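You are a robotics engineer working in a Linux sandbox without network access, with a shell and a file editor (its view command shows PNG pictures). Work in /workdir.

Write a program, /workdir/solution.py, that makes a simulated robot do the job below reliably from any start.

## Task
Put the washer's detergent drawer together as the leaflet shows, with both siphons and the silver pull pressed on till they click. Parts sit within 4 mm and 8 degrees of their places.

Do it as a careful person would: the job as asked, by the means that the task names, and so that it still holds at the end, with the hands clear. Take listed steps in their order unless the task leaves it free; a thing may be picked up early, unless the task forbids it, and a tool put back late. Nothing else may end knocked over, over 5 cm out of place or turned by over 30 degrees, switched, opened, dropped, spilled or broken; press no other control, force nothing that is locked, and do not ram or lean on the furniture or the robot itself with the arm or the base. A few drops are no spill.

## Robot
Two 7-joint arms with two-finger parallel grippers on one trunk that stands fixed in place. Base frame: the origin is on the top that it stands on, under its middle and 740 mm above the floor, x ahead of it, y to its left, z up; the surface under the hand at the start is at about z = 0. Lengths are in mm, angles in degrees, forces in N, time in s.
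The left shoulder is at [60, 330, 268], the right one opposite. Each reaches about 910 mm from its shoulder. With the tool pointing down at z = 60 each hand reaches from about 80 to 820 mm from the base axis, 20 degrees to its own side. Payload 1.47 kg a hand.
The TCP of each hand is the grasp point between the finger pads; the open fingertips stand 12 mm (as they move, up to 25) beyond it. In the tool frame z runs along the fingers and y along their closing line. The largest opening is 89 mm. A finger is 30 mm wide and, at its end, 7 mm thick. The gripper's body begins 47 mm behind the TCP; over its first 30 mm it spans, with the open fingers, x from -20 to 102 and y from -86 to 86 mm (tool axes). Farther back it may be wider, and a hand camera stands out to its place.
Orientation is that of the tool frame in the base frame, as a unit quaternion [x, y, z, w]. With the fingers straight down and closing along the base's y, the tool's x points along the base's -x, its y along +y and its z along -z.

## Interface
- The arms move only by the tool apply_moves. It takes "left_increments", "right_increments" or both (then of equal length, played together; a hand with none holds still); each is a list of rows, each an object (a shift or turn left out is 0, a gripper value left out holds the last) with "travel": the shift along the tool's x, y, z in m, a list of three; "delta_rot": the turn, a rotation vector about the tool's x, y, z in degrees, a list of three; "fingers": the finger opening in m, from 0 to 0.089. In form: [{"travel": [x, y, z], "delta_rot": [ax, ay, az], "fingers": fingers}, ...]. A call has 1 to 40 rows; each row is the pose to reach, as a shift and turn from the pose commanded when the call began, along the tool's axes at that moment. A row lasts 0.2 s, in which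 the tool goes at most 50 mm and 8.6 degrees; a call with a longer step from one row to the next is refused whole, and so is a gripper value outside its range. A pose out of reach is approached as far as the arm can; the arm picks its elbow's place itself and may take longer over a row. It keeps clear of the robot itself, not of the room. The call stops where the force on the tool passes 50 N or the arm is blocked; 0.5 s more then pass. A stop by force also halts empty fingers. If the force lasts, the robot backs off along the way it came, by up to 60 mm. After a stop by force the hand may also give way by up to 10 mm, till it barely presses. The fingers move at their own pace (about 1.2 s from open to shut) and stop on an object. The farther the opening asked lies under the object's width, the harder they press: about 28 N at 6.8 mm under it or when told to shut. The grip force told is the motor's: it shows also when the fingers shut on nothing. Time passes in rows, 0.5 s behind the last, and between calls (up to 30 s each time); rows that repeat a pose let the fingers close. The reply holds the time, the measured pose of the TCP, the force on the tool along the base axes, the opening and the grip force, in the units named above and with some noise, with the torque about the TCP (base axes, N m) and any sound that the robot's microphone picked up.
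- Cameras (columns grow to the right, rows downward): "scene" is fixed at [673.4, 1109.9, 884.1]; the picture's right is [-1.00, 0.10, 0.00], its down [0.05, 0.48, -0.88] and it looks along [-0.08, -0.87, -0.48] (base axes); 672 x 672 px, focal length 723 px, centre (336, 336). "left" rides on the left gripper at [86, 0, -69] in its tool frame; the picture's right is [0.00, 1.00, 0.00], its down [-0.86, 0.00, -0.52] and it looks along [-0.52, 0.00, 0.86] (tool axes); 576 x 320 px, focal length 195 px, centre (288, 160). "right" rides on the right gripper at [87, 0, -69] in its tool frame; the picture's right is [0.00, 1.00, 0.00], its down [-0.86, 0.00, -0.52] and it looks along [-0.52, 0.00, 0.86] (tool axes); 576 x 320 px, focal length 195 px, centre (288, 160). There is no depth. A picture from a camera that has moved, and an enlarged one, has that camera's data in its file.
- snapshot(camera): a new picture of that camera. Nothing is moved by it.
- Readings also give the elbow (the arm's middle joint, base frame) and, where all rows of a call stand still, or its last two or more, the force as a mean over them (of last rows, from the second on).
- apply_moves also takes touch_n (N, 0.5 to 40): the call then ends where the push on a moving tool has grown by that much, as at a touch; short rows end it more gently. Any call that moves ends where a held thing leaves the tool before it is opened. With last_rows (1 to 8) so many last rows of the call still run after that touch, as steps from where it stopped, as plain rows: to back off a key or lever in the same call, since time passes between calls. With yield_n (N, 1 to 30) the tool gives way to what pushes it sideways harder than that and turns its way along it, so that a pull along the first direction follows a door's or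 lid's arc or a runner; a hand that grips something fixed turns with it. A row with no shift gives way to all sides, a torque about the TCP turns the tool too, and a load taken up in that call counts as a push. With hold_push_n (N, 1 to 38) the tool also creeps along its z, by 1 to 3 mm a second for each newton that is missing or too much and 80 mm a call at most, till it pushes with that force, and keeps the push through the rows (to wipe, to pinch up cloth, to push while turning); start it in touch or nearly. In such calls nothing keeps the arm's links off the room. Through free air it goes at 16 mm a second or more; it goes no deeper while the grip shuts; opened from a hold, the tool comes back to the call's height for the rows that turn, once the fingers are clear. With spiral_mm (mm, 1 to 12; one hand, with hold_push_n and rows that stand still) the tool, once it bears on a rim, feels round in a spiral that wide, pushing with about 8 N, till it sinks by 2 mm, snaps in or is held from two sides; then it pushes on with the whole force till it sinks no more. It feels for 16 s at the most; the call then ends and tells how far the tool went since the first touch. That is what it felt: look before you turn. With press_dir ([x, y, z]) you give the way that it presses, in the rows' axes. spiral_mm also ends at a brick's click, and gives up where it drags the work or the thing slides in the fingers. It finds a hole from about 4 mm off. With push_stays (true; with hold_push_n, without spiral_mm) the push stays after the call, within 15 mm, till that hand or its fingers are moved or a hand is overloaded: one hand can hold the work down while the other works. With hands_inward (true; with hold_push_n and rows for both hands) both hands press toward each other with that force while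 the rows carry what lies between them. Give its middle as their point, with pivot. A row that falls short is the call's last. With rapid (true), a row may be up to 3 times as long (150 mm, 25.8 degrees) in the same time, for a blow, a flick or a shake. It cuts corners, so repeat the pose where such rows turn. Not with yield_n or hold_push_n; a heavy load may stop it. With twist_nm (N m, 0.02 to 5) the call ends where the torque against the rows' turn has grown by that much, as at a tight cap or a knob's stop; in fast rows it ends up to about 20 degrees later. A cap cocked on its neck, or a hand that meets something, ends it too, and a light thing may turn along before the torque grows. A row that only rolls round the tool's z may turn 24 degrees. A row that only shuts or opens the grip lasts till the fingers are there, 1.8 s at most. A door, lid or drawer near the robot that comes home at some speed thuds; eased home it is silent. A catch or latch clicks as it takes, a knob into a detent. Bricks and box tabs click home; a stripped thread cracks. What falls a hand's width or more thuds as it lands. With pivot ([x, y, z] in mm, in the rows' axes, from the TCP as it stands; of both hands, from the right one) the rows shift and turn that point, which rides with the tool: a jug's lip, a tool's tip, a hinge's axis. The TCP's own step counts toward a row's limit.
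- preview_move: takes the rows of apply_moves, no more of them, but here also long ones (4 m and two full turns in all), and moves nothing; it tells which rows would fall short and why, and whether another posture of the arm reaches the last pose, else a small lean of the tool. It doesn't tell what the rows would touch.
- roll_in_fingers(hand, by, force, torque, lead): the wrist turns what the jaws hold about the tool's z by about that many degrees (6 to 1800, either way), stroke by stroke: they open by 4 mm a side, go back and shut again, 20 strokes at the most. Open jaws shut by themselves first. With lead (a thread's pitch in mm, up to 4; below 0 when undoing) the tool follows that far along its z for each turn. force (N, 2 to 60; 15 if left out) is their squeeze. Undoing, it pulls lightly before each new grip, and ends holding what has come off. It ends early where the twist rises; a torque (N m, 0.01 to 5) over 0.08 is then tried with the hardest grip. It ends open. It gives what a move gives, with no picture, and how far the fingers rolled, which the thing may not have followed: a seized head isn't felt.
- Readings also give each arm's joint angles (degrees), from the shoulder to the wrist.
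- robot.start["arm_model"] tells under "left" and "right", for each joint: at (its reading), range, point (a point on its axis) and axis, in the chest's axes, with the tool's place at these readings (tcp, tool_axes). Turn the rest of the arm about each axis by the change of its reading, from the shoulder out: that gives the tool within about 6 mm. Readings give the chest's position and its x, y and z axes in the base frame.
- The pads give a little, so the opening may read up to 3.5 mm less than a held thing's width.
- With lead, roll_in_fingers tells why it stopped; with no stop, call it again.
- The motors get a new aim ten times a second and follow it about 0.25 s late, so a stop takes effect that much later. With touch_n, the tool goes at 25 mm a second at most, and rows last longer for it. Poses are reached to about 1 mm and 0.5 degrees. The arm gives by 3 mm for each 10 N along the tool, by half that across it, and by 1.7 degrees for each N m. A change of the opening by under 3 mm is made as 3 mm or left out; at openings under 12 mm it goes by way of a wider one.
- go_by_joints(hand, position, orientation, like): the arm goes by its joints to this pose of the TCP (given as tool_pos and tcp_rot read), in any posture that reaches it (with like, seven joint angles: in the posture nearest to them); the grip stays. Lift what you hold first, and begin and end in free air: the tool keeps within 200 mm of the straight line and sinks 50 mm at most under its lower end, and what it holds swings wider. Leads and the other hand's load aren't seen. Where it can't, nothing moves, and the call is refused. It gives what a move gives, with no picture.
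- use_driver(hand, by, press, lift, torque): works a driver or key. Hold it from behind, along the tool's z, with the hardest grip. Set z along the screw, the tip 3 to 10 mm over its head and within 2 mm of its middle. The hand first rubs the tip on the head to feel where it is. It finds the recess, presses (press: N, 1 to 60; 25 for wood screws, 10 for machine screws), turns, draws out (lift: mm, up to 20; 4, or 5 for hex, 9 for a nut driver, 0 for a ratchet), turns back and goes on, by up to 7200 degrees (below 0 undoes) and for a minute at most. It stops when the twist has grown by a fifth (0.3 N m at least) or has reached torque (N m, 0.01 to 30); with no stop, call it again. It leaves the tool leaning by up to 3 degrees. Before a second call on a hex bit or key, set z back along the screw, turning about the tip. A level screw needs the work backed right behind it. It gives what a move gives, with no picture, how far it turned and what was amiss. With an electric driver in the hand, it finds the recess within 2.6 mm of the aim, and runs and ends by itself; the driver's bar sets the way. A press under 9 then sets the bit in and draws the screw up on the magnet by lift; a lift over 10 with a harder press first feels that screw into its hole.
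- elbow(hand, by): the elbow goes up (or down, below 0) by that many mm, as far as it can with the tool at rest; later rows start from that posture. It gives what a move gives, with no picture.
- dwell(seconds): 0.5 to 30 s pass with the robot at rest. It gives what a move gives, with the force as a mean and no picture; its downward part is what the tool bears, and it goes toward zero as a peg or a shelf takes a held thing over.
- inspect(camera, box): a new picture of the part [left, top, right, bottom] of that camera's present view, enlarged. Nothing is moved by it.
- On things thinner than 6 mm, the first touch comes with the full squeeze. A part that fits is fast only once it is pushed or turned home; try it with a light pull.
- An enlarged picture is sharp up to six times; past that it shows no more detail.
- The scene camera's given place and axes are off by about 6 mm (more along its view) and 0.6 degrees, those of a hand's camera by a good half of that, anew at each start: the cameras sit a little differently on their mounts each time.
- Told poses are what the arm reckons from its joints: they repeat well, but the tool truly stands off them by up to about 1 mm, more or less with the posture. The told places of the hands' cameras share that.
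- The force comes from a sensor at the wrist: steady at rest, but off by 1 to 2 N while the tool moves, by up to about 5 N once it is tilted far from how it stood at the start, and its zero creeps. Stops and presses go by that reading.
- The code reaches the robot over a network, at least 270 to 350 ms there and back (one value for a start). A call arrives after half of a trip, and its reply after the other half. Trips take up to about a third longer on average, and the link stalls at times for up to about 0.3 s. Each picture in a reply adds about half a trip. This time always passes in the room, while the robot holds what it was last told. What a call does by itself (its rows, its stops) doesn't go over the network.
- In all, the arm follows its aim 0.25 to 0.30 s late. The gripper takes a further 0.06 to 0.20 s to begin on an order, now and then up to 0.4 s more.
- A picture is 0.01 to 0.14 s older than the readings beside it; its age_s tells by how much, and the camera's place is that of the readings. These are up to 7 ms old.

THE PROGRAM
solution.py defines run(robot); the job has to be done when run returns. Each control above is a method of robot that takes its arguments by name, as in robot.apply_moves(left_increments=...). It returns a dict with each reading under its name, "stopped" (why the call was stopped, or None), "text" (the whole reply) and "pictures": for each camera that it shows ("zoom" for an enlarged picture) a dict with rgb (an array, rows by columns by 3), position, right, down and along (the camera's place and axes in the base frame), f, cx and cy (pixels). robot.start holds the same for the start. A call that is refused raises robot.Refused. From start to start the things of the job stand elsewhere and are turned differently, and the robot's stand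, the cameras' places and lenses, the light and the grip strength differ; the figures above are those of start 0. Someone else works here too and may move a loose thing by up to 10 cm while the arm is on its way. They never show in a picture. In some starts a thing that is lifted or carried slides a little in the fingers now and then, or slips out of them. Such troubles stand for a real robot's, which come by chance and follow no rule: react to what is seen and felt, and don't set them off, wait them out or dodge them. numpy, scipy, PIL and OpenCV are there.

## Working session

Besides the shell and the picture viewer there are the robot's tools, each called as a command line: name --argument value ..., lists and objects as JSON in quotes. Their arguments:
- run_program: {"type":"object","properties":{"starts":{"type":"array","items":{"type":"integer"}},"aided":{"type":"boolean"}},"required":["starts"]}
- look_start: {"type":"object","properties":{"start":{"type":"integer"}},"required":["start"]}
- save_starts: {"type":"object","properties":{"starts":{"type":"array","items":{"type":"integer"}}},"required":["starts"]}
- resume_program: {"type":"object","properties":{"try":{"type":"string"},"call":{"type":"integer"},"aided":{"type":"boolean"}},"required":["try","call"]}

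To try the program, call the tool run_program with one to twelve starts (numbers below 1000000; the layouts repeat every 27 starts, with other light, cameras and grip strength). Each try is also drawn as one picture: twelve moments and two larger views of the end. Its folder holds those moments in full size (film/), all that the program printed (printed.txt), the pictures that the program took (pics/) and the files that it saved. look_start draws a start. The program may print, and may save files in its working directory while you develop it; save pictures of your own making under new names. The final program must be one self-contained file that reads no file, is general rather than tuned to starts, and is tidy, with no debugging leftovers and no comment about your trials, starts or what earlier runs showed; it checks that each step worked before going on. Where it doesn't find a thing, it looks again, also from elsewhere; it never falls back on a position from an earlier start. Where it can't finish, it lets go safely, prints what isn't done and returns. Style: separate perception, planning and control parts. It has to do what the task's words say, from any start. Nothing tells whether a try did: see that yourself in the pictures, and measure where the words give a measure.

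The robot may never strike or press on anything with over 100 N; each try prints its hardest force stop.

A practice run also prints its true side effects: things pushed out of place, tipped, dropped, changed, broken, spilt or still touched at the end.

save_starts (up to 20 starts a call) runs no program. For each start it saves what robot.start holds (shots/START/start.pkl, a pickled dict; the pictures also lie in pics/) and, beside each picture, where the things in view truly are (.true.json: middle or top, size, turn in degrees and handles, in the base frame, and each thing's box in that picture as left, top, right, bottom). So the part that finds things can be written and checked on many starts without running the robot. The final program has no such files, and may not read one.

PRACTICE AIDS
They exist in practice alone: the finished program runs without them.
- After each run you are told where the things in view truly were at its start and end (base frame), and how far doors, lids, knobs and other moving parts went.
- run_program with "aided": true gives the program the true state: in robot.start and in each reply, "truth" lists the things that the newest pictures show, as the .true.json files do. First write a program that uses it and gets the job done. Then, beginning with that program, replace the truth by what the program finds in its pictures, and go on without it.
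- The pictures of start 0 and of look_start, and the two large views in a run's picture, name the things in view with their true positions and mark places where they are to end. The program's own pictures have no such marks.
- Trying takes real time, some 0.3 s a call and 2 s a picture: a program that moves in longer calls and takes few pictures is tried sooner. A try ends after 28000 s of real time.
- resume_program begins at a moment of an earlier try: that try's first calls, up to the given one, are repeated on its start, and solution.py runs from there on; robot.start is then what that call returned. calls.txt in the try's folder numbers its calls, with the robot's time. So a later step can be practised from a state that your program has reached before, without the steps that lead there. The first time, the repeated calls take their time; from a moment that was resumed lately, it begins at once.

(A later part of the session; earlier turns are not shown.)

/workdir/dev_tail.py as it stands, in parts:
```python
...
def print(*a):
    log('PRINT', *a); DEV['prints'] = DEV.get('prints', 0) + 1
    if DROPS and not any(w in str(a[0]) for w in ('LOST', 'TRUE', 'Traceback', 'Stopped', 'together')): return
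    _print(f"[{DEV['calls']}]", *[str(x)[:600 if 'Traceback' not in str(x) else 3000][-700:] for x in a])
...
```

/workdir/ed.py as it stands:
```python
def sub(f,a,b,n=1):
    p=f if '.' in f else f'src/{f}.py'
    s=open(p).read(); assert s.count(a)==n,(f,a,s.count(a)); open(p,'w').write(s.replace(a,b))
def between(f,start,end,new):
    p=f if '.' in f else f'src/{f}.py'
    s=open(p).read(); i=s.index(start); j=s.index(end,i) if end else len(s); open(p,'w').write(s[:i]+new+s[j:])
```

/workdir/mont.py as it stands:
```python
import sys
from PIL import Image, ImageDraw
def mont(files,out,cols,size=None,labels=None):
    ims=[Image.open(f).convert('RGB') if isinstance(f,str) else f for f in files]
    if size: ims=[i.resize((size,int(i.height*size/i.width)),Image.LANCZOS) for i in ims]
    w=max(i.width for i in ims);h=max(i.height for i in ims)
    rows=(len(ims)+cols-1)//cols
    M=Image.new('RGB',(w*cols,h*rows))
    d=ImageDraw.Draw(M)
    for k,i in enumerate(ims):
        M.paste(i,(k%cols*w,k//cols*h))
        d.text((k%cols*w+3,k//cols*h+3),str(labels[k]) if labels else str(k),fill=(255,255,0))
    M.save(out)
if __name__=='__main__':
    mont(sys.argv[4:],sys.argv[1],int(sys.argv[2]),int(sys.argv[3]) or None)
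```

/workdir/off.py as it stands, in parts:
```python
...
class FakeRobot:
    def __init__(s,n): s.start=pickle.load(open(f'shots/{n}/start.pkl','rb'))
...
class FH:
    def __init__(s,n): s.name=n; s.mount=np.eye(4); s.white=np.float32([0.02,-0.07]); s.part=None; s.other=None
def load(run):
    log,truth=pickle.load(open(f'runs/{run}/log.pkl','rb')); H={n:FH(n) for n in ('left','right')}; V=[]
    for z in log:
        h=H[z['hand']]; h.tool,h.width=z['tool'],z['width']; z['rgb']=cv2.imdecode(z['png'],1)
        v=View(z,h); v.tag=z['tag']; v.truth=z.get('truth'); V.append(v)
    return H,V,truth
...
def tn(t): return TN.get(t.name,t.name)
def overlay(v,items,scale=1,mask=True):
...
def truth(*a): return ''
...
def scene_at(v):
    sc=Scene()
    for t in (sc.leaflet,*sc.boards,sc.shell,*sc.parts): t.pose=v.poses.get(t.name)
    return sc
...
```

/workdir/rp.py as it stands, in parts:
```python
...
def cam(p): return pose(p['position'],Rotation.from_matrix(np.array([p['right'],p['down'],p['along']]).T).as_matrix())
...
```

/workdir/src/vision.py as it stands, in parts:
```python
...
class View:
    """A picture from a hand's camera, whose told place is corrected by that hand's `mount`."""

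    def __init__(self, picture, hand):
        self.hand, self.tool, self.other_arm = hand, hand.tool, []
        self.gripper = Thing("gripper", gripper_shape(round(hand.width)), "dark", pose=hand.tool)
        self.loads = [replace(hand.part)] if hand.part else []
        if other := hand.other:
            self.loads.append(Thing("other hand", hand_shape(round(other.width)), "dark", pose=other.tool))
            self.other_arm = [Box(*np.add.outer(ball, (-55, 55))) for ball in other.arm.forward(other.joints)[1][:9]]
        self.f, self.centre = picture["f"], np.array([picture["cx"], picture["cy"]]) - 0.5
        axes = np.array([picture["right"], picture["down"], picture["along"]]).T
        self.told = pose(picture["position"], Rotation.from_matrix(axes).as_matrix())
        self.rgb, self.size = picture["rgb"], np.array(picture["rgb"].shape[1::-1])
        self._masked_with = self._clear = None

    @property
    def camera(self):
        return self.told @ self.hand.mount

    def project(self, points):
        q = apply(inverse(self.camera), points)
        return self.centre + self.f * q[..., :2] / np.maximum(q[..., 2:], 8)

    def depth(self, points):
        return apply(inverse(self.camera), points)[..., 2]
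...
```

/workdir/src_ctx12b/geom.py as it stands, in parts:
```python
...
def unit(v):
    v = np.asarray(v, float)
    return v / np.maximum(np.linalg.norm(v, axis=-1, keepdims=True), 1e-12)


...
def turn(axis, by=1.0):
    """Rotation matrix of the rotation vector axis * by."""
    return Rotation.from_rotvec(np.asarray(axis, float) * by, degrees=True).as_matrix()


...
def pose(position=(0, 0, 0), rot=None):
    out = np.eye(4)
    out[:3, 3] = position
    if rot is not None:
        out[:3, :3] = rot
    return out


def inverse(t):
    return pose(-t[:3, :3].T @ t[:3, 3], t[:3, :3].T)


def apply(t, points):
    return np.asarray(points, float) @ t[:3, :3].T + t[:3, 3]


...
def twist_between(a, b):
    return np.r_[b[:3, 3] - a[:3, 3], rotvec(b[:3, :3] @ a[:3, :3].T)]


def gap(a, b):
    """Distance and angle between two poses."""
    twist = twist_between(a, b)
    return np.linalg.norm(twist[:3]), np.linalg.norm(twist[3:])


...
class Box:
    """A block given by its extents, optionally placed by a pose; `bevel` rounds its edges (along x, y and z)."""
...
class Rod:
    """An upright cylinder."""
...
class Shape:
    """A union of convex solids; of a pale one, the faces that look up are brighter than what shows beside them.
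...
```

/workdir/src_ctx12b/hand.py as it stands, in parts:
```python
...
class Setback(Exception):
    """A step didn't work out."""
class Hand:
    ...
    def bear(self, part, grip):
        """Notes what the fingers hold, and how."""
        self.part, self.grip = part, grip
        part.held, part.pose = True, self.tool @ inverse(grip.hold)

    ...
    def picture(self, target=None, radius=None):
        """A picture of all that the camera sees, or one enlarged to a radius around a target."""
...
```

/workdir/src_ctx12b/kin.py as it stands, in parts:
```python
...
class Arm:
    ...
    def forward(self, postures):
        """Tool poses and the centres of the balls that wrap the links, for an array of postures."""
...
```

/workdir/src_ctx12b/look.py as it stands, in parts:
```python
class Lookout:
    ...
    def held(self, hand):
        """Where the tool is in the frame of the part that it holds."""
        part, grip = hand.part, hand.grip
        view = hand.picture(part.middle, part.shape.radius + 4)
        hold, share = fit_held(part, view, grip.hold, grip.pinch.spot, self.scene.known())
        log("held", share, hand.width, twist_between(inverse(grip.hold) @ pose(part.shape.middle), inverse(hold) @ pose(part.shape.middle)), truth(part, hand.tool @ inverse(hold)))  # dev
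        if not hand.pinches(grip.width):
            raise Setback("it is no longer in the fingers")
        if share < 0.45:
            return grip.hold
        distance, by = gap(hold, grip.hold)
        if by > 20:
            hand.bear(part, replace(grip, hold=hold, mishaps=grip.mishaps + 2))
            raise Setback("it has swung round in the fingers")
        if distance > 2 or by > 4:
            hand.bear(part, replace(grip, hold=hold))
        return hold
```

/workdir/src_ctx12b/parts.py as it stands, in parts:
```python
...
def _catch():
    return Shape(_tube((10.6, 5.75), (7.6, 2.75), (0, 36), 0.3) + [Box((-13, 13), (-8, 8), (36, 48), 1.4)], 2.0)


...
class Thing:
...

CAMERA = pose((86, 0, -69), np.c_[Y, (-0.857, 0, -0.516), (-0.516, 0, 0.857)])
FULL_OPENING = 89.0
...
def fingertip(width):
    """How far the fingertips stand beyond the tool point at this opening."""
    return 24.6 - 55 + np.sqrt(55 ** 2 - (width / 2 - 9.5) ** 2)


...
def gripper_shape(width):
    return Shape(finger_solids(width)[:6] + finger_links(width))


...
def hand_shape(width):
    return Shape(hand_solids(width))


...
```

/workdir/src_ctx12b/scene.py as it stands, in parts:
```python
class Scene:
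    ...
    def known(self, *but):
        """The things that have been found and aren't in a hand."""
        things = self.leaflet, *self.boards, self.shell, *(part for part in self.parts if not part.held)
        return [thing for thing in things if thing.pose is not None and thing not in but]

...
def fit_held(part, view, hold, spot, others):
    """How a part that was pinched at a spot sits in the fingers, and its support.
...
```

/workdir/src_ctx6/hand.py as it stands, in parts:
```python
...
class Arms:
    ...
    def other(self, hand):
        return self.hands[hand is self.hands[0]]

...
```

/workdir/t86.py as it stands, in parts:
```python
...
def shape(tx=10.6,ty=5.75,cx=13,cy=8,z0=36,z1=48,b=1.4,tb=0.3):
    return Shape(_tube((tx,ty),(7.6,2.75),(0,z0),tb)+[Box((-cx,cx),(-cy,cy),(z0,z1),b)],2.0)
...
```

```bash
cd /workdir && cat > e92.py <<'E'
exec(open('ed.py').read())
sub('parts','[Box((-13, 13), (-8, 8), (36, 48), 1.4)]','[Box((-13, 13), (-8, 8), (36, 48), 2.2)]')
E
python e92.py; cat > t87.py <<'E'
import collections
exec(open('off.py').read())
def log(*a): pass
def view(z):
    h=FH(z['hand']); h.tool,h.width,h.mount,h.white=z['tool'],z['width'],z['mount'],z['white']; z=dict(z,rgb=cv2.imdecode(z['png'],1)); v=View(z,h); v.poses=z['poses']; v.truth=z['truth']; return v
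ALL=pickle.load(open('runs/tmp/heldcases.pkl','rb'))
def sip(r,b=1.2,e=1.8,z0=38): return Shape([Rod(0,0,r,(0,z0),0.2),Rod(0,0,r+e,(z0,48),b)],2.0)
def trial(pn,shapes):
    cases=[c for c in ALL if c[1]==pn]; VV=[[view(z) for z in c[2]] for c in cases]
    for tag,sh_ in shapes:
        out=[]
        for (run,_,chain,shell),V in zip(cases,VV):
            sc=scene_at(V[0]); p=next(p for p in sc.parts if p.name==pn); p.held=True; p.shape=sh_ or p.shape
            if p.pose is None or tn(p) not in V[-1].truth: continue
            hold=inverse(p.pose)@V[0].tool; spot=apply(hold,(fingertip(V[0].hand.width)-5)*Z)
            for v in V:
                new,sh=fit_held(p,v,hold,spot,[t for t in scene_at(v).known() if t.name!=pn])
                if sh<0.45: new=hold
                d,by=gap(new,hold)
                if d>2 or by>4: hold=new
            at=v.tool@inverse(new); e=apply(at,p.shape.middle)-v.truth[tn(p)]['centre']
            los=unit((apply(at,p.shape.middle)-v.camera[:3,3])*(1,1,0))
            out.append((np.hypot(*(e-shell)[:2]),sh,(e-shell)@los,e[2]))
        a=np.array(out); print(f'{pn:14}',tag,'err',np.percentile(a[:,0],[50,90,100]).round(2),'share',a[:,1].mean().round(3),'away',a[:,2].mean().round(2),a[:,2].std().round(2),'dz',a[:,3].mean().round(2),flush=True)
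exec(sys.argv[1])
E
export OMP_NUM_THREADS=1 OPENBLAS_NUM_THREADS=1; python t87.py "for p in Scene().parts[2:]: trial(p.name,[('',None)])" > o0.txt & python t87.py "
for pn,r in (('pink siphon',10.8),('blue siphon',8.8)): trial(pn,[(k,sip(r,**k)) for k in ({},dict(b=1.6),dict(b=1.95),dict(b=0.8),dict(e=1.65))])" > o1.txt; wait; cat o0.txt o1.txt
```

```text
release catch   err [0.83 1.53 3.11] share 0.823 away 0.66 0.73 dz -0.2
orange flap     err [0.73 1.44 1.76] share 0.77 away 0.05 0.79 dz -0.44
teal flap       err [0.62 1.55 2.18] share 0.792 away 0.02 0.79 dz -0.07
dark sieve      err [0.63 1.66 2.82] share 0.784 away 0.24 0.82 dz -0.3
slotted cover   err [0.64 1.1  1.94] share 0.773 away 0.09 0.56 dz -0.06
gel cup         err [0.89 1.63 1.83] share 0.723 away -0.63 0.66 dz 0.51
front panel     err [0.8  1.73 7.32] share 0.716 away -0.03 0.88 dz 1.08
silver pull     err [0.93 2.33 3.19] share 0.724 away 0.47 1.07 dz -0.42
pink siphon    {} err [0.73 1.15 1.71] share 0.762 away 0.08 0.56 dz -0.91
pink siphon    {'b': 1.6} err [0.76 1.19 1.73] share 0.76 away -0.04 0.58 dz -0.47
pink siphon    {'b': 1.95} err [0.77 1.2  1.73] share 0.756 away -0.11 0.57 dz -0.16
pink siphon    {'b': 0.8} err [0.86 1.34 1.96] share 0.768 away 0.33 0.67 dz -1.69
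pink siphon    {'e': 1.65} err [0.79 1.17 1.75] share 0.769 away -0.08 0.57 dz -0.23
blue siphon    {} err [0.88 1.77 2.39] share 0.782 away 0.52 0.8 dz -1.39
blue siphon    {'b': 1.6} err [0.85 1.64 2.42] share 0.777 away 0.42 0.82 dz -1.03
blue siphon    {'b': 1.95} err [0.96 1.96 2.91] share 0.768 away 0.43 0.97 dz -0.92
blue siphon    {'b': 0.8} err [1.15 2.05 3.2 ] share 0.789 away 0.79 0.9 dz -2.12
blue siphon    {'e': 1.65} err [0.77 1.56 2.27] share 0.785 away 0.35 0.82 dz -0.64
```

```bash
cd /workdir && awk '/CHECKPOINT release catch/,/CHECKPOINT orange/' runs/039_start1039/log.txt | grep -v 'recheck\|in view\|SHIFT' | cut -c1-190 | head -60; cat t78.py
```

```text
[162 v55 374s] CHECKPOINT release catch real 575s
[170 v58 388s] find release catch 38 0.85 [2.81 2.81 2.81 2.81] |T d=[-0.7 0.1 0.5] tilt 87/87 dyaw 0.5
[172 v60 388s] plan left PASS cost 20.6 grip 6.3 w21 pick tilt 4 open 37 c1.9 skims False
[176 v61 429s] confirm release catch 0.84 [ 0.05 0.27 -0.2 0.29 0.28 0.03] |T d=[-0.7 0.4 0.1] tilt 87/87 dyaw 0.5
[176 v61 429s] settled 0 [0.1 0.37 0.22]
[177 v61 432s] down [-0.37 -0.43 -0.02 -0.36 -0.3 0.44]
[178 v61 434s] shut 21.10 [0. 0.4 0.9]
[180 v62 436s] held 0.87 21.10 [ 0.2 -0.18 0.29 -0.1 0.05 0.21] |T d=[-1. 0.6 -1.3] tilt 87/87 dyaw -0.2
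[180 v62 436s] meeting [453.97 17.54 133.31] [-0.24 -0.71 -0.66] [-0.24 0.71 -0.66] 16 0.00 12.21
[184 v63 442s] held 0.84 21.10 [ 0.28 -0.19 0.18 -0.17 -0.17 0.21] |T d=[-0.3 -0.1 -0.8] tilt 48/48 dyaw 0.8
[188 v64 452s] offered release catch 0.84 [ 0.22 -0.85 -0.65 -1.48 -0.63 -0.92] |T d=[-0.5 -0.6 -0.9] tilt 47/48 dyaw -0.6
[190 v64 456s] over [-0.16 0.63 0.06 -0. 0.12 -0.03] [-1. -0.4 -1.4]
[191 v64 458s] shut 16.00 [-0.6 1.3 0.2]
[194 v65 463s] held 0.78 16.00 [-0.24 1.82 0.14 0.41 1.18 -0.1 ] |T d=[-1.2 -0.6 -1.1] tilt 47/48 dyaw -2.5
[198 v66 471s] held 0.72 16.00 [ 6.12 -2.8 -10.66 -1.78 -5.12 0.28] |T d=[-1.2 5.8 10.1] tilt 5/3 dyaw -0.1
[199 v67 471s] follow shell 0.79 [-0.51 -0.72 0.06 -0. 0. 0.03] |T d=[-1.4 -0.9 0.3] tilt 0/0 dyaw 0.2
[201 v67 480s] PRINT The release catch: the approach was stopped in row 5 (right hand): the force on the tool changed by as much as was asked; the commanded pose now lies on the row's line, 
[215 v70 498s] find shell 130 0.67 [2.37 2.37 1.43 1.31] |T d=[-1.4 -1.2 0. ] tilt 0/0 dyaw 0.2
[218 v73 498s] held 0.77 16.00 [ 0.28 0.28 0.27 0.1 -0.05 0.05] |T d=[-0.7 8.2 7.1] tilt 19/17 dyaw -0.4
[221 v74 506s] held 0.77 16.00 [ 0.42 -0.56 0.35 0.06 0.24 0.03] |T d=[-1.4 5.2 9.7] tilt 0/3 dyaw -0.8
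[222 v75 506s] follow shell 0.73 [-0.12 0.39 0.19 -0. 0. -0.03] |T d=[-1.6 -0.8 0.2] tilt 0/0 dyaw 0.2
[224 v75 512s] PRINT The release catch: the approach was stopped in row 5 (right hand): the force on the tool changed by as much as was asked; the commanded pose now lies on the row's line, 
[238 v78 531s] find shell 130 0.68 [2.39 2.39 1.43 1.42] |T d=[-1.5 -1. 0. ] tilt 0/0 dyaw 0.2
[241 v81 531s] held 0.76 16.00 [ 0.28 -0.29 0.4 0.1 -0.09 0.09] |T d=[-1. 8.1 7.4] tilt 19/17 dyaw -0.2
[244 v82 538s] held 0.75 16.00 [0.39 0.04 0.42 0.04 0.15 0.09] |T d=[-0.8 5.2 10.4] tilt 0/3 dyaw 0.1
[245 v83 538s] follow shell 0.76 [ 0.19 0.04 0.09 -0.01 0. -0.02] |T d=[-1.3 -0.9 0.1] tilt 0/0 dyaw 0.2
[247 v83 545s] PRINT The release catch: the approach was stopped in row 5 (right hand): the force on the tool changed by as much as was asked; the commanded pose now lies on the row's line, 
[252 v84 552s] held 0.73 16.00 [ 0.56 -0.03 0.7 -0.16 -0.45 0.07] |T d=[ 2. 4.3 10.9] tilt 0/2 dyaw -0.2
[254 v84 558s] settled 2 [0.58 0.14 0.35]
[255 v84 563s] set down [ -0.17 -0.4 -11.95 -0.2 0.06 0.09] [-0.5 -0.2 0.3]
[264 v87 575s] find release catch 38 0.78 [2.69 2.68 2.68 2.68] |T d=[-1. -0.1 0.2] tilt 1/0 dyaw -0.6
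[266 v89 575s] plan right to seat cost 2.4 grip 0.1 w16 pick tilt 1 camup False open 32 c1.0 | place tilt 0 open 32 drop 0 c1.3
[270 v90 587s] confirm release catch 0.83 [ 0.1 -0.56 -0.2 -0.25 -0. 0.2 ] |T d=[-0.9 -0.5 0. ] tilt 1/0 dyaw -0.4
[270 v90 587s] settled 0 [0. 0.36 0.29]
[271 v90 590s] down [ 0.01 -0.37 -0.01 -0.17 0.29 -0.2 ]
[272 v90 592s] shut 16.00 [-0.3 0. -0.3]
[274 v91 594s] held 0.73 16.00 [-0.29 -0.29 0.08 0.02 0.25 0.01] |T d=[-1. -0.9 -0.2] tilt 1/1 dyaw -0.1
[279 v92 600s] held 0.84 16.00 [-0.19 -0.68 0.66 -0.45 0.45 0.22] |T d=[-1.1 -1.7 -0.7] tilt 1/0 dyaw -0.1
[280 v93 600s] follow shell 0.77 [-0.38 0.12 0.09 -0.01 0. 0. ] |T d=[-1.6 -0.8 0.2] tilt 0/0 dyaw 0.2
[285 v93 613s] settled 5 [0.39 0.04 0.21]
[286 v94 613s] held 0.85 16.00 [-1.13 -0.56 1.67 -0.32 0.68 0.11] |T d=[-0.9 -1.9 -1.7] tilt 0/0 dyaw 0.0
[287 v95 613s] follow shell 0.78 [ 0.37 0.36 0.11 -0.01 -0. 0.02] |T d=[-1.3 -0.4 0.3] tilt 0/0 dyaw 0.2
[293 v95 626s] settled 5 [0.62 0.97 0.1 ]
[294 v95 630s] lead 21.46 [-0.3 -0.5 0. ] [ -0.12 0.11 -21.46 0.1 0.16 0.15]
[295 v95 634s] in -0.74 [-0.3 -0.2 0. ] [-0.53 0.03 0.74 0.02 0.08 0.15]
[298 v96 638s] follow shell 0.78 [ 0.2 2.02 0.01 -0.01 0. -0.24] |T d=[-1.1 -0.4 0.3] tilt 0/0 dyaw -0.0
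[299 v97 638s] glance release catch 0.86 [-0.16 -0.18 0.68 -0.57 0.11 0.07] |T d=[-1.2 -0.3 1. ] tilt 1/0 dyaw 0.0
[299 v97 638s] CHECK release catch True [0.13 0.68 0.58]
[299 v97 638s] CHECKPOINT orange flap real 1066s
exec(open('rp.py').read())
for r in sorted(glob.glob('runs/03[69]*/log.pkl')):
    L,T=pickle.load(open(r,'rb'))
    for n in ('left','right'):
        Zs=[z for z in L[2:] if z['hand']==n]
        tools=np.array([z['tool'] for z in Zs]); cams=np.array([cam(z) for z in Zs])
        b=(cams[:,:3,3]-tools[:,:3,3]).ravel()
        A1=tools[:,:3,:3].reshape(-1,3); A2=np.c_[A1,np.tile(np.eye(3),(len(Zs),1))]
        out=[]
        for A in (A1,A2):
            x=np.linalg.lstsq(A,b,rcond=None)[0]; res=np.linalg.norm((A@x-b).reshape(-1,3),axis=1); out.append(f"{np.round(x,1)} res med {np.median(res):.2f} p90 {np.percentile(res,90):.2f}")
        print(r[5:18],n,*out,sep=' | ')
L,T=pickle.load(open('runs/039_start1039/log.pkl','rb'))
for i in range(60,68):
    z=L[i]; print(i,z['hand'],(inverse(z['tool'])@cam(z))[:3,3],z['tool'][:3,3],z['tool'][:3,2],z['tool'][:3,0], z.get('age_s'))
print([k for k in z])
```

```bash
cd /workdir && cat > t88.py <<'E'
exec(open('rp.py').read())
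for r in sorted(glob.glob('runs/02[5-8]*/log.pkl'))[::2]+sorted(glob.glob('runs/039*/log.pkl')):
    L,T=pickle.load(open(r,'rb'))
    for n in ('left','right'):
        Zs=[z for z in L if z['hand']==n]
        tw=np.array([twist_between(CAMERA,inverse(z['tool'])@cam(z)) for z in Zs])
        print(r[5:18],n[0],'start',tw[0],'median',np.median(tw,axis=0),'p90',np.percentile(abs(tw-np.median(tw,axis=0)),90,axis=0),'max',abs(tw-np.median(tw,axis=0)).max(axis=0)[:3])
L,T=pickle.load(open('runs/039_start1039/log.pkl','rb'))
for i in range(60,70):
    z=L[i]; print(i,z['hand'],twist_between(CAMERA,inverse(z['tool'])@cam(z)),z['call'])
E
OMP_NUM_THREADS=1 python t88.py | cut -c1-220
```

```text
025_start105/ l start [ 1.3   0.23 -0.1   0.01 -0.06 -0.1 ] median [ 0.52  0.05 -0.11 -0.01 -0.1  -0.09] p90 [0.55 0.51 0.49 0.16 0.09 0.13] max [1.11 0.92 0.87]
025_start105/ r start [ 0.44 -0.81  0.37  0.01 -0.02 -0.14] median [ 0.48  0.06  0.24  0.01 -0.1  -0.1 ] p90 [1.17 0.9  0.48 0.13 0.09 0.09] max [2.03 1.66 0.98]
025_start118/ l start [ 0.4  -0.15 -0.2   0.03 -0.08 -0.1 ] median [ 0.8   0.03 -0.03 -0.   -0.09 -0.05] p90 [0.55 0.74 0.59 0.12 0.1  0.11] max [0.96 1.62 0.88]
025_start118/ r start [ 0.67  0.95  0.32 -0.04 -0.05 -0.03] median [-0.21 -0.03  0.36 -0.02 -0.06 -0.04] p90 [1.9  1.   0.63 0.18 0.12 0.2 ] max [2.44 1.43 1.31]
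025_start40/l l start [ 0.5  -0.07 -0.2   0.07 -0.02  0.05] median [ 0.83  0.09 -0.11 -0.03 -0.12  0.08] p90 [0.68 0.7  0.48 0.14 0.18 0.1 ] max [1.35 0.99 0.77]
025_start40/l r start [1.06 0.84 0.03 0.08 0.05 0.12] median [ 1.09 -0.17  0.29  0.01 -0.11  0.12] p90 [1.51 0.93 0.57 0.16 0.16 0.15] max [2.12 1.33 0.92]
025_start51/l l start [ 0.8  -0.17  0.   -0.04 -0.13 -0.01] median [ 0.5   0.07 -0.06  0.02 -0.08  0.  ] p90 [0.55 0.48 0.42 0.11 0.08 0.1 ] max [1.12 1.27 0.6 ]
025_start51/l r start [ 0.    0.4   0.4  -0.03 -0.11  0.06] median [ 0.73 -0.45  0.23  0.   -0.09  0.02] p90 [0.76 1.43 0.62 0.13 0.09 0.12] max [1.01 1.82 1.04]
025_start98/l l start [ 0.84 -0.04 -0.13  0.08 -0.03  0.  ] median [ 0.53 -0.1  -0.08  0.03 -0.1  -0.03] p90 [0.68 0.65 0.55 0.15 0.11 0.11] max [1.18 1.37 0.83]
025_start98/l r start [-0.2  -0.3   0.2   0.03 -0.01 -0.01] median [ 0.61  0.64  0.24  0.02 -0.1  -0.  ] p90 [0.79 1.63 0.39 0.12 0.08 0.09] max [0.96 2.12 0.75]
026_start29/l l start [ 0.6   0.13 -0.5  -0.03 -0.   -0.03] median [ 0.75 -0.06 -0.15  0.01 -0.09  0.03] p90 [0.54 0.64 0.51 0.14 0.1  0.13] max [1.31 1.93 1.66]
026_start29/l r start [ 1.14 -0.17  0.27 -0.02 -0.09  0.05] median [ 0.52  0.07  0.14  0.   -0.11  0.05] p90 [0.76 1.03 0.59 0.18 0.12 0.09] max [1.25 1.61 3.18]
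026_start33/l l start [ 0.6   0.1   0.1   0.04 -0.11 -0.07] median [ 0.9  -0.05 -0.05 -0.01 -0.1  -0.05] p90 [0.71 0.76 0.57 0.11 0.1  0.11] max [1.07 1.55 1.39]
026_start33/l r start [ 1.6   0.76  0.5  -0.04 -0.07 -0.03] median [ 0.07  0.29  0.32 -0.   -0.09 -0.03] p90 [1.38 1.11 0.61 0.12 0.11 0.13] max [2.2  2.15 1.67]
026_start41/l l start [ 0.96 -0.26 -0.17  0.01 -0.02 -0.05] median [ 0.68 -0.07 -0.11  0.   -0.09 -0.01] p90 [0.56 0.68 0.53 0.12 0.12 0.12] max [1.28 2.22 1.38]
026_start41/l r start [ 0.7  -0.8   0.   -0.03 -0.04  0.01] median [ 1.3   0.11  0.17 -0.   -0.12 -0.02] p90 [1.05 1.04 0.62 0.18 0.11 0.12] max [1.68 1.94 1.43]
026_start46/l l start [ 0.9  -0.01 -0.1  -0.02 -0.07 -0.12] median [ 0.61 -0.04 -0.14 -0.   -0.08 -0.05] p90 [0.55 0.51 0.42 0.12 0.09 0.11] max [1.27 0.93 1.03]
026_start46/l r start [ 1.3  -0.87  0.2   0.   -0.12 -0.11] median [ 0.77  0.34  0.16 -0.03 -0.06 -0.05] p90 [0.93 1.02 0.59 0.29 0.2  0.1 ] max [1.24 1.33 0.98]
028_start1004 l start [ 0.34  0.   -0.13 -0.05 -0.05  0.03] median [ 0.69 -0.18 -0.08 -0.04 -0.09  0.01] p90 [0.52 0.68 0.56 0.11 0.11 0.1 ] max [0.88 1.7  1.21]
028_start1004 r start [ 0.86  0.76  0.22 -0.02  0.02 -0.  ] median [ 0.26 -0.03  0.15  0.   -0.1   0.  ] p90 [1.38 0.79 0.53 0.15 0.13 0.1 ] max [1.85 1.24 1.07]
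028_start1008 l start [ 0.9   0.5   0.   -0.02 -0.21  0.02] median [ 0.69 -0.2  -0.11  0.01 -0.06 -0.03] p90 [0.63 0.7  0.45 0.17 0.11 0.14] max [1.16 0.93 1.01]
028_start1008 r start [ 1.2  -0.8   0.2   0.   -0.17  0.01] median [ 0.66  0.66  0.23  0.03 -0.05 -0.02] p90 [0.93 1.28 0.44 0.14 0.1  0.11] max [1.57 1.79 0.98]
039_start1033 l start [ 0.36 -0.04  0.03 -0.1  -0.05  0.1 ] median [ 0.71  0.09 -0.08  0.   -0.08  0.06] p90 [0.49 0.54 0.4  0.1  0.1  0.11] max [0.88 0.86 0.91]
039_start1033 r start [ 0.56  1.06 -0.07 -0.01 -0.09  0.09] median [ 0.27 -0.05  0.16  0.02 -0.11  0.05] p90 [0.97 0.92 0.57 0.12 0.11 0.14] max [1.91 1.41 1.27]
039_start1035 l start [ 1.2  -0.27  0.   -0.03 -0.08  0.03] median [ 0.56 -0.07 -0.09  0.03 -0.08 -0.01] p90 [0.63 0.75 0.46 0.13 0.14 0.13] max [1.07 1.11 0.91]
039_start1035 r start [-0.04 -0.76  0.43 -0.07 -0.11  0.  ] median [ 1.4   0.44  0.37  0.05 -0.11  0.02] p90 [1.66 1.17 0.61 0.14 0.12 0.11] max [2.21 1.92 1.43]
039_start1038 l start [ 1.    0.3   0.    0.02 -0.1   0.06] median [ 0.56  0.15 -0.01 -0.   -0.07  0.04] p90 [0.63 0.7  0.48 0.11 0.09 0.11] max [1.2  1.27 0.82]
039_start1038 r start [ 1.   -1.14  0.1   0.06 -0.13 -0.02] median [ 1.38  0.48  0.41  0.   -0.05  0.02] p90 [1.46 0.96 0.64 0.12 0.11 0.17] max [1.76 2.08 0.88]
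039_start1039 l start [ 0.8   0.43  0.1   0.09 -0.05 -0.05] median [ 0.65 -0.04 -0.1   0.01 -0.1  -0.04] p90 [0.74 0.55 0.4  0.11 0.13 0.1 ] max [0.9  1.03 0.76]
039_start1039 r start [ 1.6  -0.2   0.6   0.04 -0.04 -0.01] median [ 0.33 -0.47  0.32  0.02 -0.11 -0.06] p90 [1.06 1.39 0.53 0.15 0.13 0.1 ] max [1.39 1.96 1.12]
60 right [ 0.76  0.21  0.5  -0.33 -0.16 -0.07] 172
61 left [-0.04 -0.15  0.18 -0.03 -0.1  -0.13] 176
62 left [ 0.56 -0.12 -0.34 -0.03 -0.05 -0.12] 180
63 left [ 0.57 -0.23 -0.28 -0.09 -0.09 -0.07] 184
64 right [ 0.36  1.1  -0.55 -0.04 -0.09  0.03] 188
65 right [ 0.14  1.12  0.28 -0.21 -0.21 -0.1 ] 194
66 right [-0.14 -0.27  0.26  0.13 -0.13  0.08] 198
67 right [-0.14 -0.17  0.26  0.14 -0.12  0.11] 199
68 right [-0.11 -0.68  1.14  0.12 -0.11 -0.08] 206
69 right [ 0.2  -0.55 -0.02  0.14 -0.18 -0.14] 211
```

```bash
cd /workdir && cat > t89.py <<'E'
exec(open('rp.py').read())
rows=[]
for r in sorted(glob.glob('runs/02[5-8]*/log.pkl'))[::2]+sorted(glob.glob('runs/039*/log.pkl')):
    L,T=pickle.load(open(r,'rb'))
    for n in ('left','right'):
        Zs=[z for z in L if z['hand']==n]
        for a,b in zip(Zs,Zs[1:]):
            d,by=gap(a['tool'],b['tool'])
            ta,tb=(twist_between(CAMERA,inverse(z['tool'])@cam(z))-(0.65,0,0.05,0,-0.1,0) for z in (a,b))
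            rows.append((d,by,np.linalg.norm(ta[:3]),np.linalg.norm((ta-tb)[:3]),np.linalg.norm(ta[3:]),np.linalg.norm((ta-tb)[3:])))
R=np.array(rows)
for lo,hi in ((0,0.001),(0.001,5),(5,30),(30,70),(70,150),(150,900)):
    s=R[(R[:,0]>=lo)&(R[:,0]<hi)&((R[:,1]<8)|(lo>60))]; print(lo,hi,len(s),'delta',np.percentile(s[:,2],[50,90]),'change',np.percentile(s[:,3],[50,90]),'rot',np.percentile(s[:,4],[50,90]),np.percentile(s[:,5],[50,90]))
E
OMP_NUM_THREADS=1 python t89.py
```

```text
0 0.001 998 delta [0.77 1.27] change [0.14 0.32] rot [0.12 0.23] [0.01 0.04]
0.001 5 39 delta [0.84 1.21] change [0.57 0.88] rot [0.1  0.17] [0.11 0.16]
5 30 309 delta [0.75 1.18] change [0.54 0.89] rot [0.1  0.17] [0.11 0.18]
30 70 147 delta [0.79 1.25] change [0.6  0.99] rot [0.13 0.21] [0.13 0.21]
70 150 594 delta [0.78 1.28] change [0.82 1.57] rot [0.12 0.21] [0.16 0.28]
150 900 1764 delta [0.76 1.3 ] change [0.78 1.61] rot [0.11 0.21] [0.15 0.29]
```

```bash
cd /workdir && cat > e93.py <<'E'
exec(open('ed.py').read())
between('vision','    def __init__(self, picture, hand):','    @property\n    def camera','''    def __init__(self, picture, hand):
        self.f, self.centre = picture["f"], np.array([picture["cx"], picture["cy"]]) - 0.5
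        axes = np.array([picture["right"], picture["down"], picture["along"]]).T
        self.told = pose(picture["position"], Rotation.from_matrix(axes).as_matrix())
        self.rgb, self.size = picture["rgb"], np.array(picture["rgb"].shape[1::-1])
        # The fingers keep their place in the picture, whereas the arm's reading of the tool strays by a millimetre.
        self.hand, self.tool, self.other_arm = hand, self.told @ inverse(CAMERA), []
        self.gripper = Thing("gripper", gripper_shape(round(hand.width)), "dark", pose=self.tool)
        self.loads = [replace(hand.part)] if hand.part else []
        if other := hand.other:
            self.loads.append(Thing("other hand", hand_shape(round(other.width)), "dark", pose=other.tool))
            self.other_arm = [Box(*np.add.outer(ball, (-55, 55))) for ball in other.arm.forward(other.joints)[1][:9]]
        self._masked_with = self._clear = None

''')
sub('parts','CAMERA = pose((86, 0, -69), np.c_[Y, (-0.857, 0, -0.516), (-0.516, 0, 0.857)])','CAMERA = pose((86.65, 0, -69), turn(Y, -31.15) @ turn(Z, 90))')
between('look','        if share < 0.45:\n            return grip.hold',None,'''        if share < 0.45:
            return grip.hold
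        distance, by = gap(hold, grip.hold)
        if by > 20:
            hand.bear(part, replace(grip, hold=hold, mishaps=grip.mishaps + 2))
            raise Setback("it has swung round in the fingers")
        if distance > 2 or by > 4:
            hand.bear(part, replace(grip, hold=hold))
        return hold @ inverse(view.tool) @ hand.tool
''')
sub('look','truth(part, hand.tool @ inverse(hold)))  # dev','truth(part, view.tool @ inverse(hold)))  # dev')
E
cp -r src src_pre93; python e93.py; python - <<'E'
exec(open('rp.py').read())
L,T=pickle.load(open('runs/039_start1033/log.pkl','rb'))
print(np.median([twist_between(CAMERA,inverse(z['tool'])@cam(z)) for z in L],axis=0)); print(CAMERA)
E
cat > t85.py <<'E'
import collections
exec(open('off.py').read().replace("src/","SRC/".replace("SRC",__import__('sys').argv[1])))
def log(*a): pass
cases=pickle.load(open('runs/tmp/heldcases.pkl','rb'))
def view(z):
    h=FH(z['hand']); h.tool,h.width,h.mount,h.white=z['tool'],z['width'],z['mount'],z['white']; z=dict(z,rgb=cv2.imdecode(z['png'],1)); v=View(z,h); v.poses=z['poses']; v.truth=z['truth']; return v
out=collections.defaultdict(list); ys=[]
for run,pn,chain,shell in cases:
    V=[view(z) for z in chain]; sc=scene_at(V[0]); p=next(p for p in sc.parts if p.name==pn); p.held=True
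    if p.pose is None or tn(p) not in V[-1].truth: continue
    hold=h0=inverse(p.pose)@V[0].hand.tool; spot=apply(hold,(fingertip(V[0].hand.width)-5)*Z)
    for v in V:
        new,sh=fit_held(p,v,hold,spot,[t for t in scene_at(v).known() if t.name!=pn])
        if sh<0.45: new=hold
        d,by=gap(new,hold); ys.append(apply(inverse(new),spot)[1])
        if d>2 or by>4: hold=new
    e=apply(v.tool@inverse(new),p.shape.middle)-v.truth[tn(p)]['centre']
    out[pn].append((np.hypot(*(e-shell)[:2]),sh))
print('all',np.percentile([x[0] for v in out.values() for x in v],[50,90,97,100]),'y',np.percentile(np.abs(ys),[50,90,99]))
for p,v in out.items():
    a=np.array(v); print(f'   {p:15}',len(a),'err',np.percentile(a[:,0],[50,90,100]).round(1),'share',np.percentile(a[:,1],[0,10,50]).round(2),flush=True)
L,T=pickle.load(open('runs/039_start1039/log.pkl','rb'))
V=[view(L[i]) for i in (65,66,73,74)]; p=scene_at(V[0]).parts[2]; hold=inverse(p.pose)@V[0].hand.tool; spot=(0,0,42)
for v in V:
    new,sh=fit_held(p,v,hold,spot,[]); d,by=gap(new,hold)
    if d>2 or by>4: hold=new
    print(round(sh,2),round(d,1),apply(v.tool@inverse(new),p.shape.middle)-v.truth[tn(p)]['centre'])
E
export OMP_NUM_THREADS=1 OPENBLAS_NUM_THREADS=1; python t85.py src_pre93 > o0.txt & python t85.py src > o1.txt; wait; cat o0.txt o1.txt
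```

```text
[-0.13  0.03  0.03  0.01  0.    0.05]
[[  0.    -0.86  -0.52  86.65]
 [  1.     0.     0.     0.  ]
 [  0.    -0.52   0.86 -69.  ]
 [  0.     0.     0.     1.  ]]
all [0.75 1.58 2.19 7.32] y [0.4  0.94 1.52]
   pink siphon     46 err [0.7 1.1 1.7] share [0.59 0.7  0.78]
   blue siphon     44 err [0.9 1.8 2.4] share [0.52 0.74 0.8 ]
   release catch   43 err [0.8 1.5 3.1] share [0.71 0.76 0.83]
   orange flap     43 err [0.7 1.4 1.8] share [0.69 0.73 0.77]
   teal flap       42 err [0.6 1.6 2.2] share [0.62 0.73 0.8 ]
   dark sieve      41 err [0.6 1.7 2.8] share [0.64 0.7  0.8 ]
   slotted cover   42 err [0.6 1.1 1.9] share [0.67 0.7  0.78]
   gel cup         46 err [0.9 1.6 1.8] share [0.59 0.62 0.73]
   front panel     45 err [0.8 1.7 7.3] share [0.58 0.64 0.72]
   silver pull     33 err [0.9 2.3 3.2] share [0.62 0.66 0.72]
0.79 2.1 [-0.97 -0.98 -0.8 ]
0.71 19.2 [-1.33  8.28  9.48]
0.69 0.3 [-0.75 10.32  6.07]
0.67 0.7 [-1.53  7.58  9.36]
all [ 0.77  1.56  2.23 12.03] y [0.24 0.56 1.01]
   pink siphon     46 err [0.8 1.2 1.7] share [0.64 0.71 0.78]
   blue siphon     44 err [0.9 1.6 2.2] share [0.53 0.73 0.8 ]
   release catch   43 err [0.9 1.7 2.4] share [0.72 0.79 0.83]
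   orange flap     43 err [0.7 1.3 1.9] share [0.68 0.72 0.79]
   teal flap       42 err [0.6 1.6 3. ] share [0.69 0.72 0.79]
   dark sieve      41 err [0.8 2.1 2.5] share [0.67 0.71 0.8 ]
   slotted cover   42 err [0.6 1.1 1.9] share [0.68 0.73 0.78]
   gel cup         46 err [0.9 1.7 2. ] share [0.61 0.67 0.73]
   front panel     45 err [0.6 1.3 7.3] share [0.62 0.65 0.73]
   silver pull     33 err [ 1.1  2.4 12. ] share [0.67 0.68 0.72]
0.79 0.7 [-1.41 -0.8  -0.9 ]
0.85 0.5 [-0.49 -1.35 -0.34]
0.87 0.7 [ 0.13 -1.29 -1.04]
0.83 0.5 [-0.87 -1.27 -1.16]
```

```bash
cd /workdir && cat > t90.py <<'E'
import collections
exec(open('off.py').read())
def log(*a): pass
cases=[c for c in pickle.load(open('runs/tmp/heldcases.pkl','rb')) if c[1] in ('silver pull',)]
def view(z):
    h=FH(z['hand']); h.tool,h.width,h.mount,h.white=z['tool'],z['width'],z['mount'],z['white']; z=dict(z,rgb=cv2.imdecode(z['png'],1)); v=View(z,h); v.poses=z['poses']; v.truth=z['truth']; return v
ims=[]
for run,pn,chain,shell in cases:
    V=[view(z) for z in chain]; sc=scene_at(V[0]); p=next(p for p in sc.parts if p.name==pn); p.held=True
    if p.pose is None or tn(p) not in V[-1].truth: continue
    hold=h0=inverse(p.pose)@V[0].hand.tool; spot=apply(hold,(fingertip(V[0].hand.width)-5)*Z); txt=[]; im=[]
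    for v in V:
        prior=v.tool@inverse(hold)
        new,sh=fit_held(p,v,hold,spot,[t for t in scene_at(v).known() if t.name!=pn])
        if sh<0.45: new=hold
        d,by=gap(new,hold); txt.append((round(sh,2),twist_between(inverse(hold)@pose(p.shape.middle),inverse(new)@pose(p.shape.middle)),apply(v.tool@inverse(new),p.shape.middle)-v.truth[tn(p)]['centre'])); im.append((v,v.tool@inverse(new)))
        if d>2 or by>4: hold=new
    e=apply(v.tool@inverse(new),p.shape.middle)-v.truth[tn(p)]['centre']
    if np.hypot(*(e-shell)[:2])>2.3:
        print(run,v.hand.width,'shell',shell); [print('   ',*t) for t in txt]; ims+=[overlay(v,[(p.shape,a)],mask=False) for v,a in (im[0],im[-1])]
mont(ims[:8],'pics/m.png',2,700,list(range(8)))
E
OMP_NUM_THREADS=1 python t90.py
```

```text
024_start30 32.0 shell [-1.1 -0.   1.2]
    0.74 [-0.67  0.76  2.34  0.31 -0.7  -0.46] [-1.51  1.57 -0.88]
    0.69 [-0.2   0.07 -0.21  0.31  0.13  0.1 ] [-1.4   2.48 -0.53]
    0.72 [ 0.01  0.35 -0.4   0.13  0.33 -0.32] [-1.74  2.32 -0.63]
024_start74 32.0 shell [1.3 2.6 1.1]
    0.79 [ 0.15 -0.33 -0.05  0.09  0.14 -0.15] [ 1.5  -0.68 -1.63]
    0.83 [-1.84 -0.03  2.5   0.05  0.06  0.01] [ 0.51 -1.1  -5.06]
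    0.81 [ 0.21  0.01  0.48  0.06  0.28 -0.08] [ 0.76 -1.07 -4.95]
025_start128 32.4 shell [-0.4  0.9  1.6]
    0.81 [-0.36 -0.92  0.56 -0.43 -0.12  0.35] [ 1.01 -1.3   0.4 ]
    0.78 [-0.67  0.09  0.54 -0.08 -0.08  0.07] [-0.39 -0.01 -0.92]
    0.79 [-1.84 -0.45  2.51 -0.2  -0.07  0.18] [ 0.27 -1.4  -2.51]
036_start1019 80.0 shell [ 0.3 -0.8 -0.7]
    0.88 [-0.12  0.65  0.6  -0.1   0.05  0.05] [ 0.26  0.38 -0.62]
    0.86 [20.45 -1.34 10.82 -0.66 72.64 -3.32] [22.4   0.49 -3.3 ]
    0.86 [-13.82  -0.05   9.28  -0.32  -7.1    0.42] [ 12.12   1.42 -16.74]
039_start1033 32.0 shell [ 0.5 -0.5  1. ]
    0.64 [ 0.02  0.96  0.82  0.16  0.4  -0.31] [-0.85  1.83  1.56]
    0.67 [ 0.01  0.49  2.9  -0.07  0.01 -0.55] [ 0.18  1.6  -1.54]
    0.67 [ 0.04  0.09 -0.41  0.16  0.05 -0.24] [-0.89  2.31 -0.23]
```

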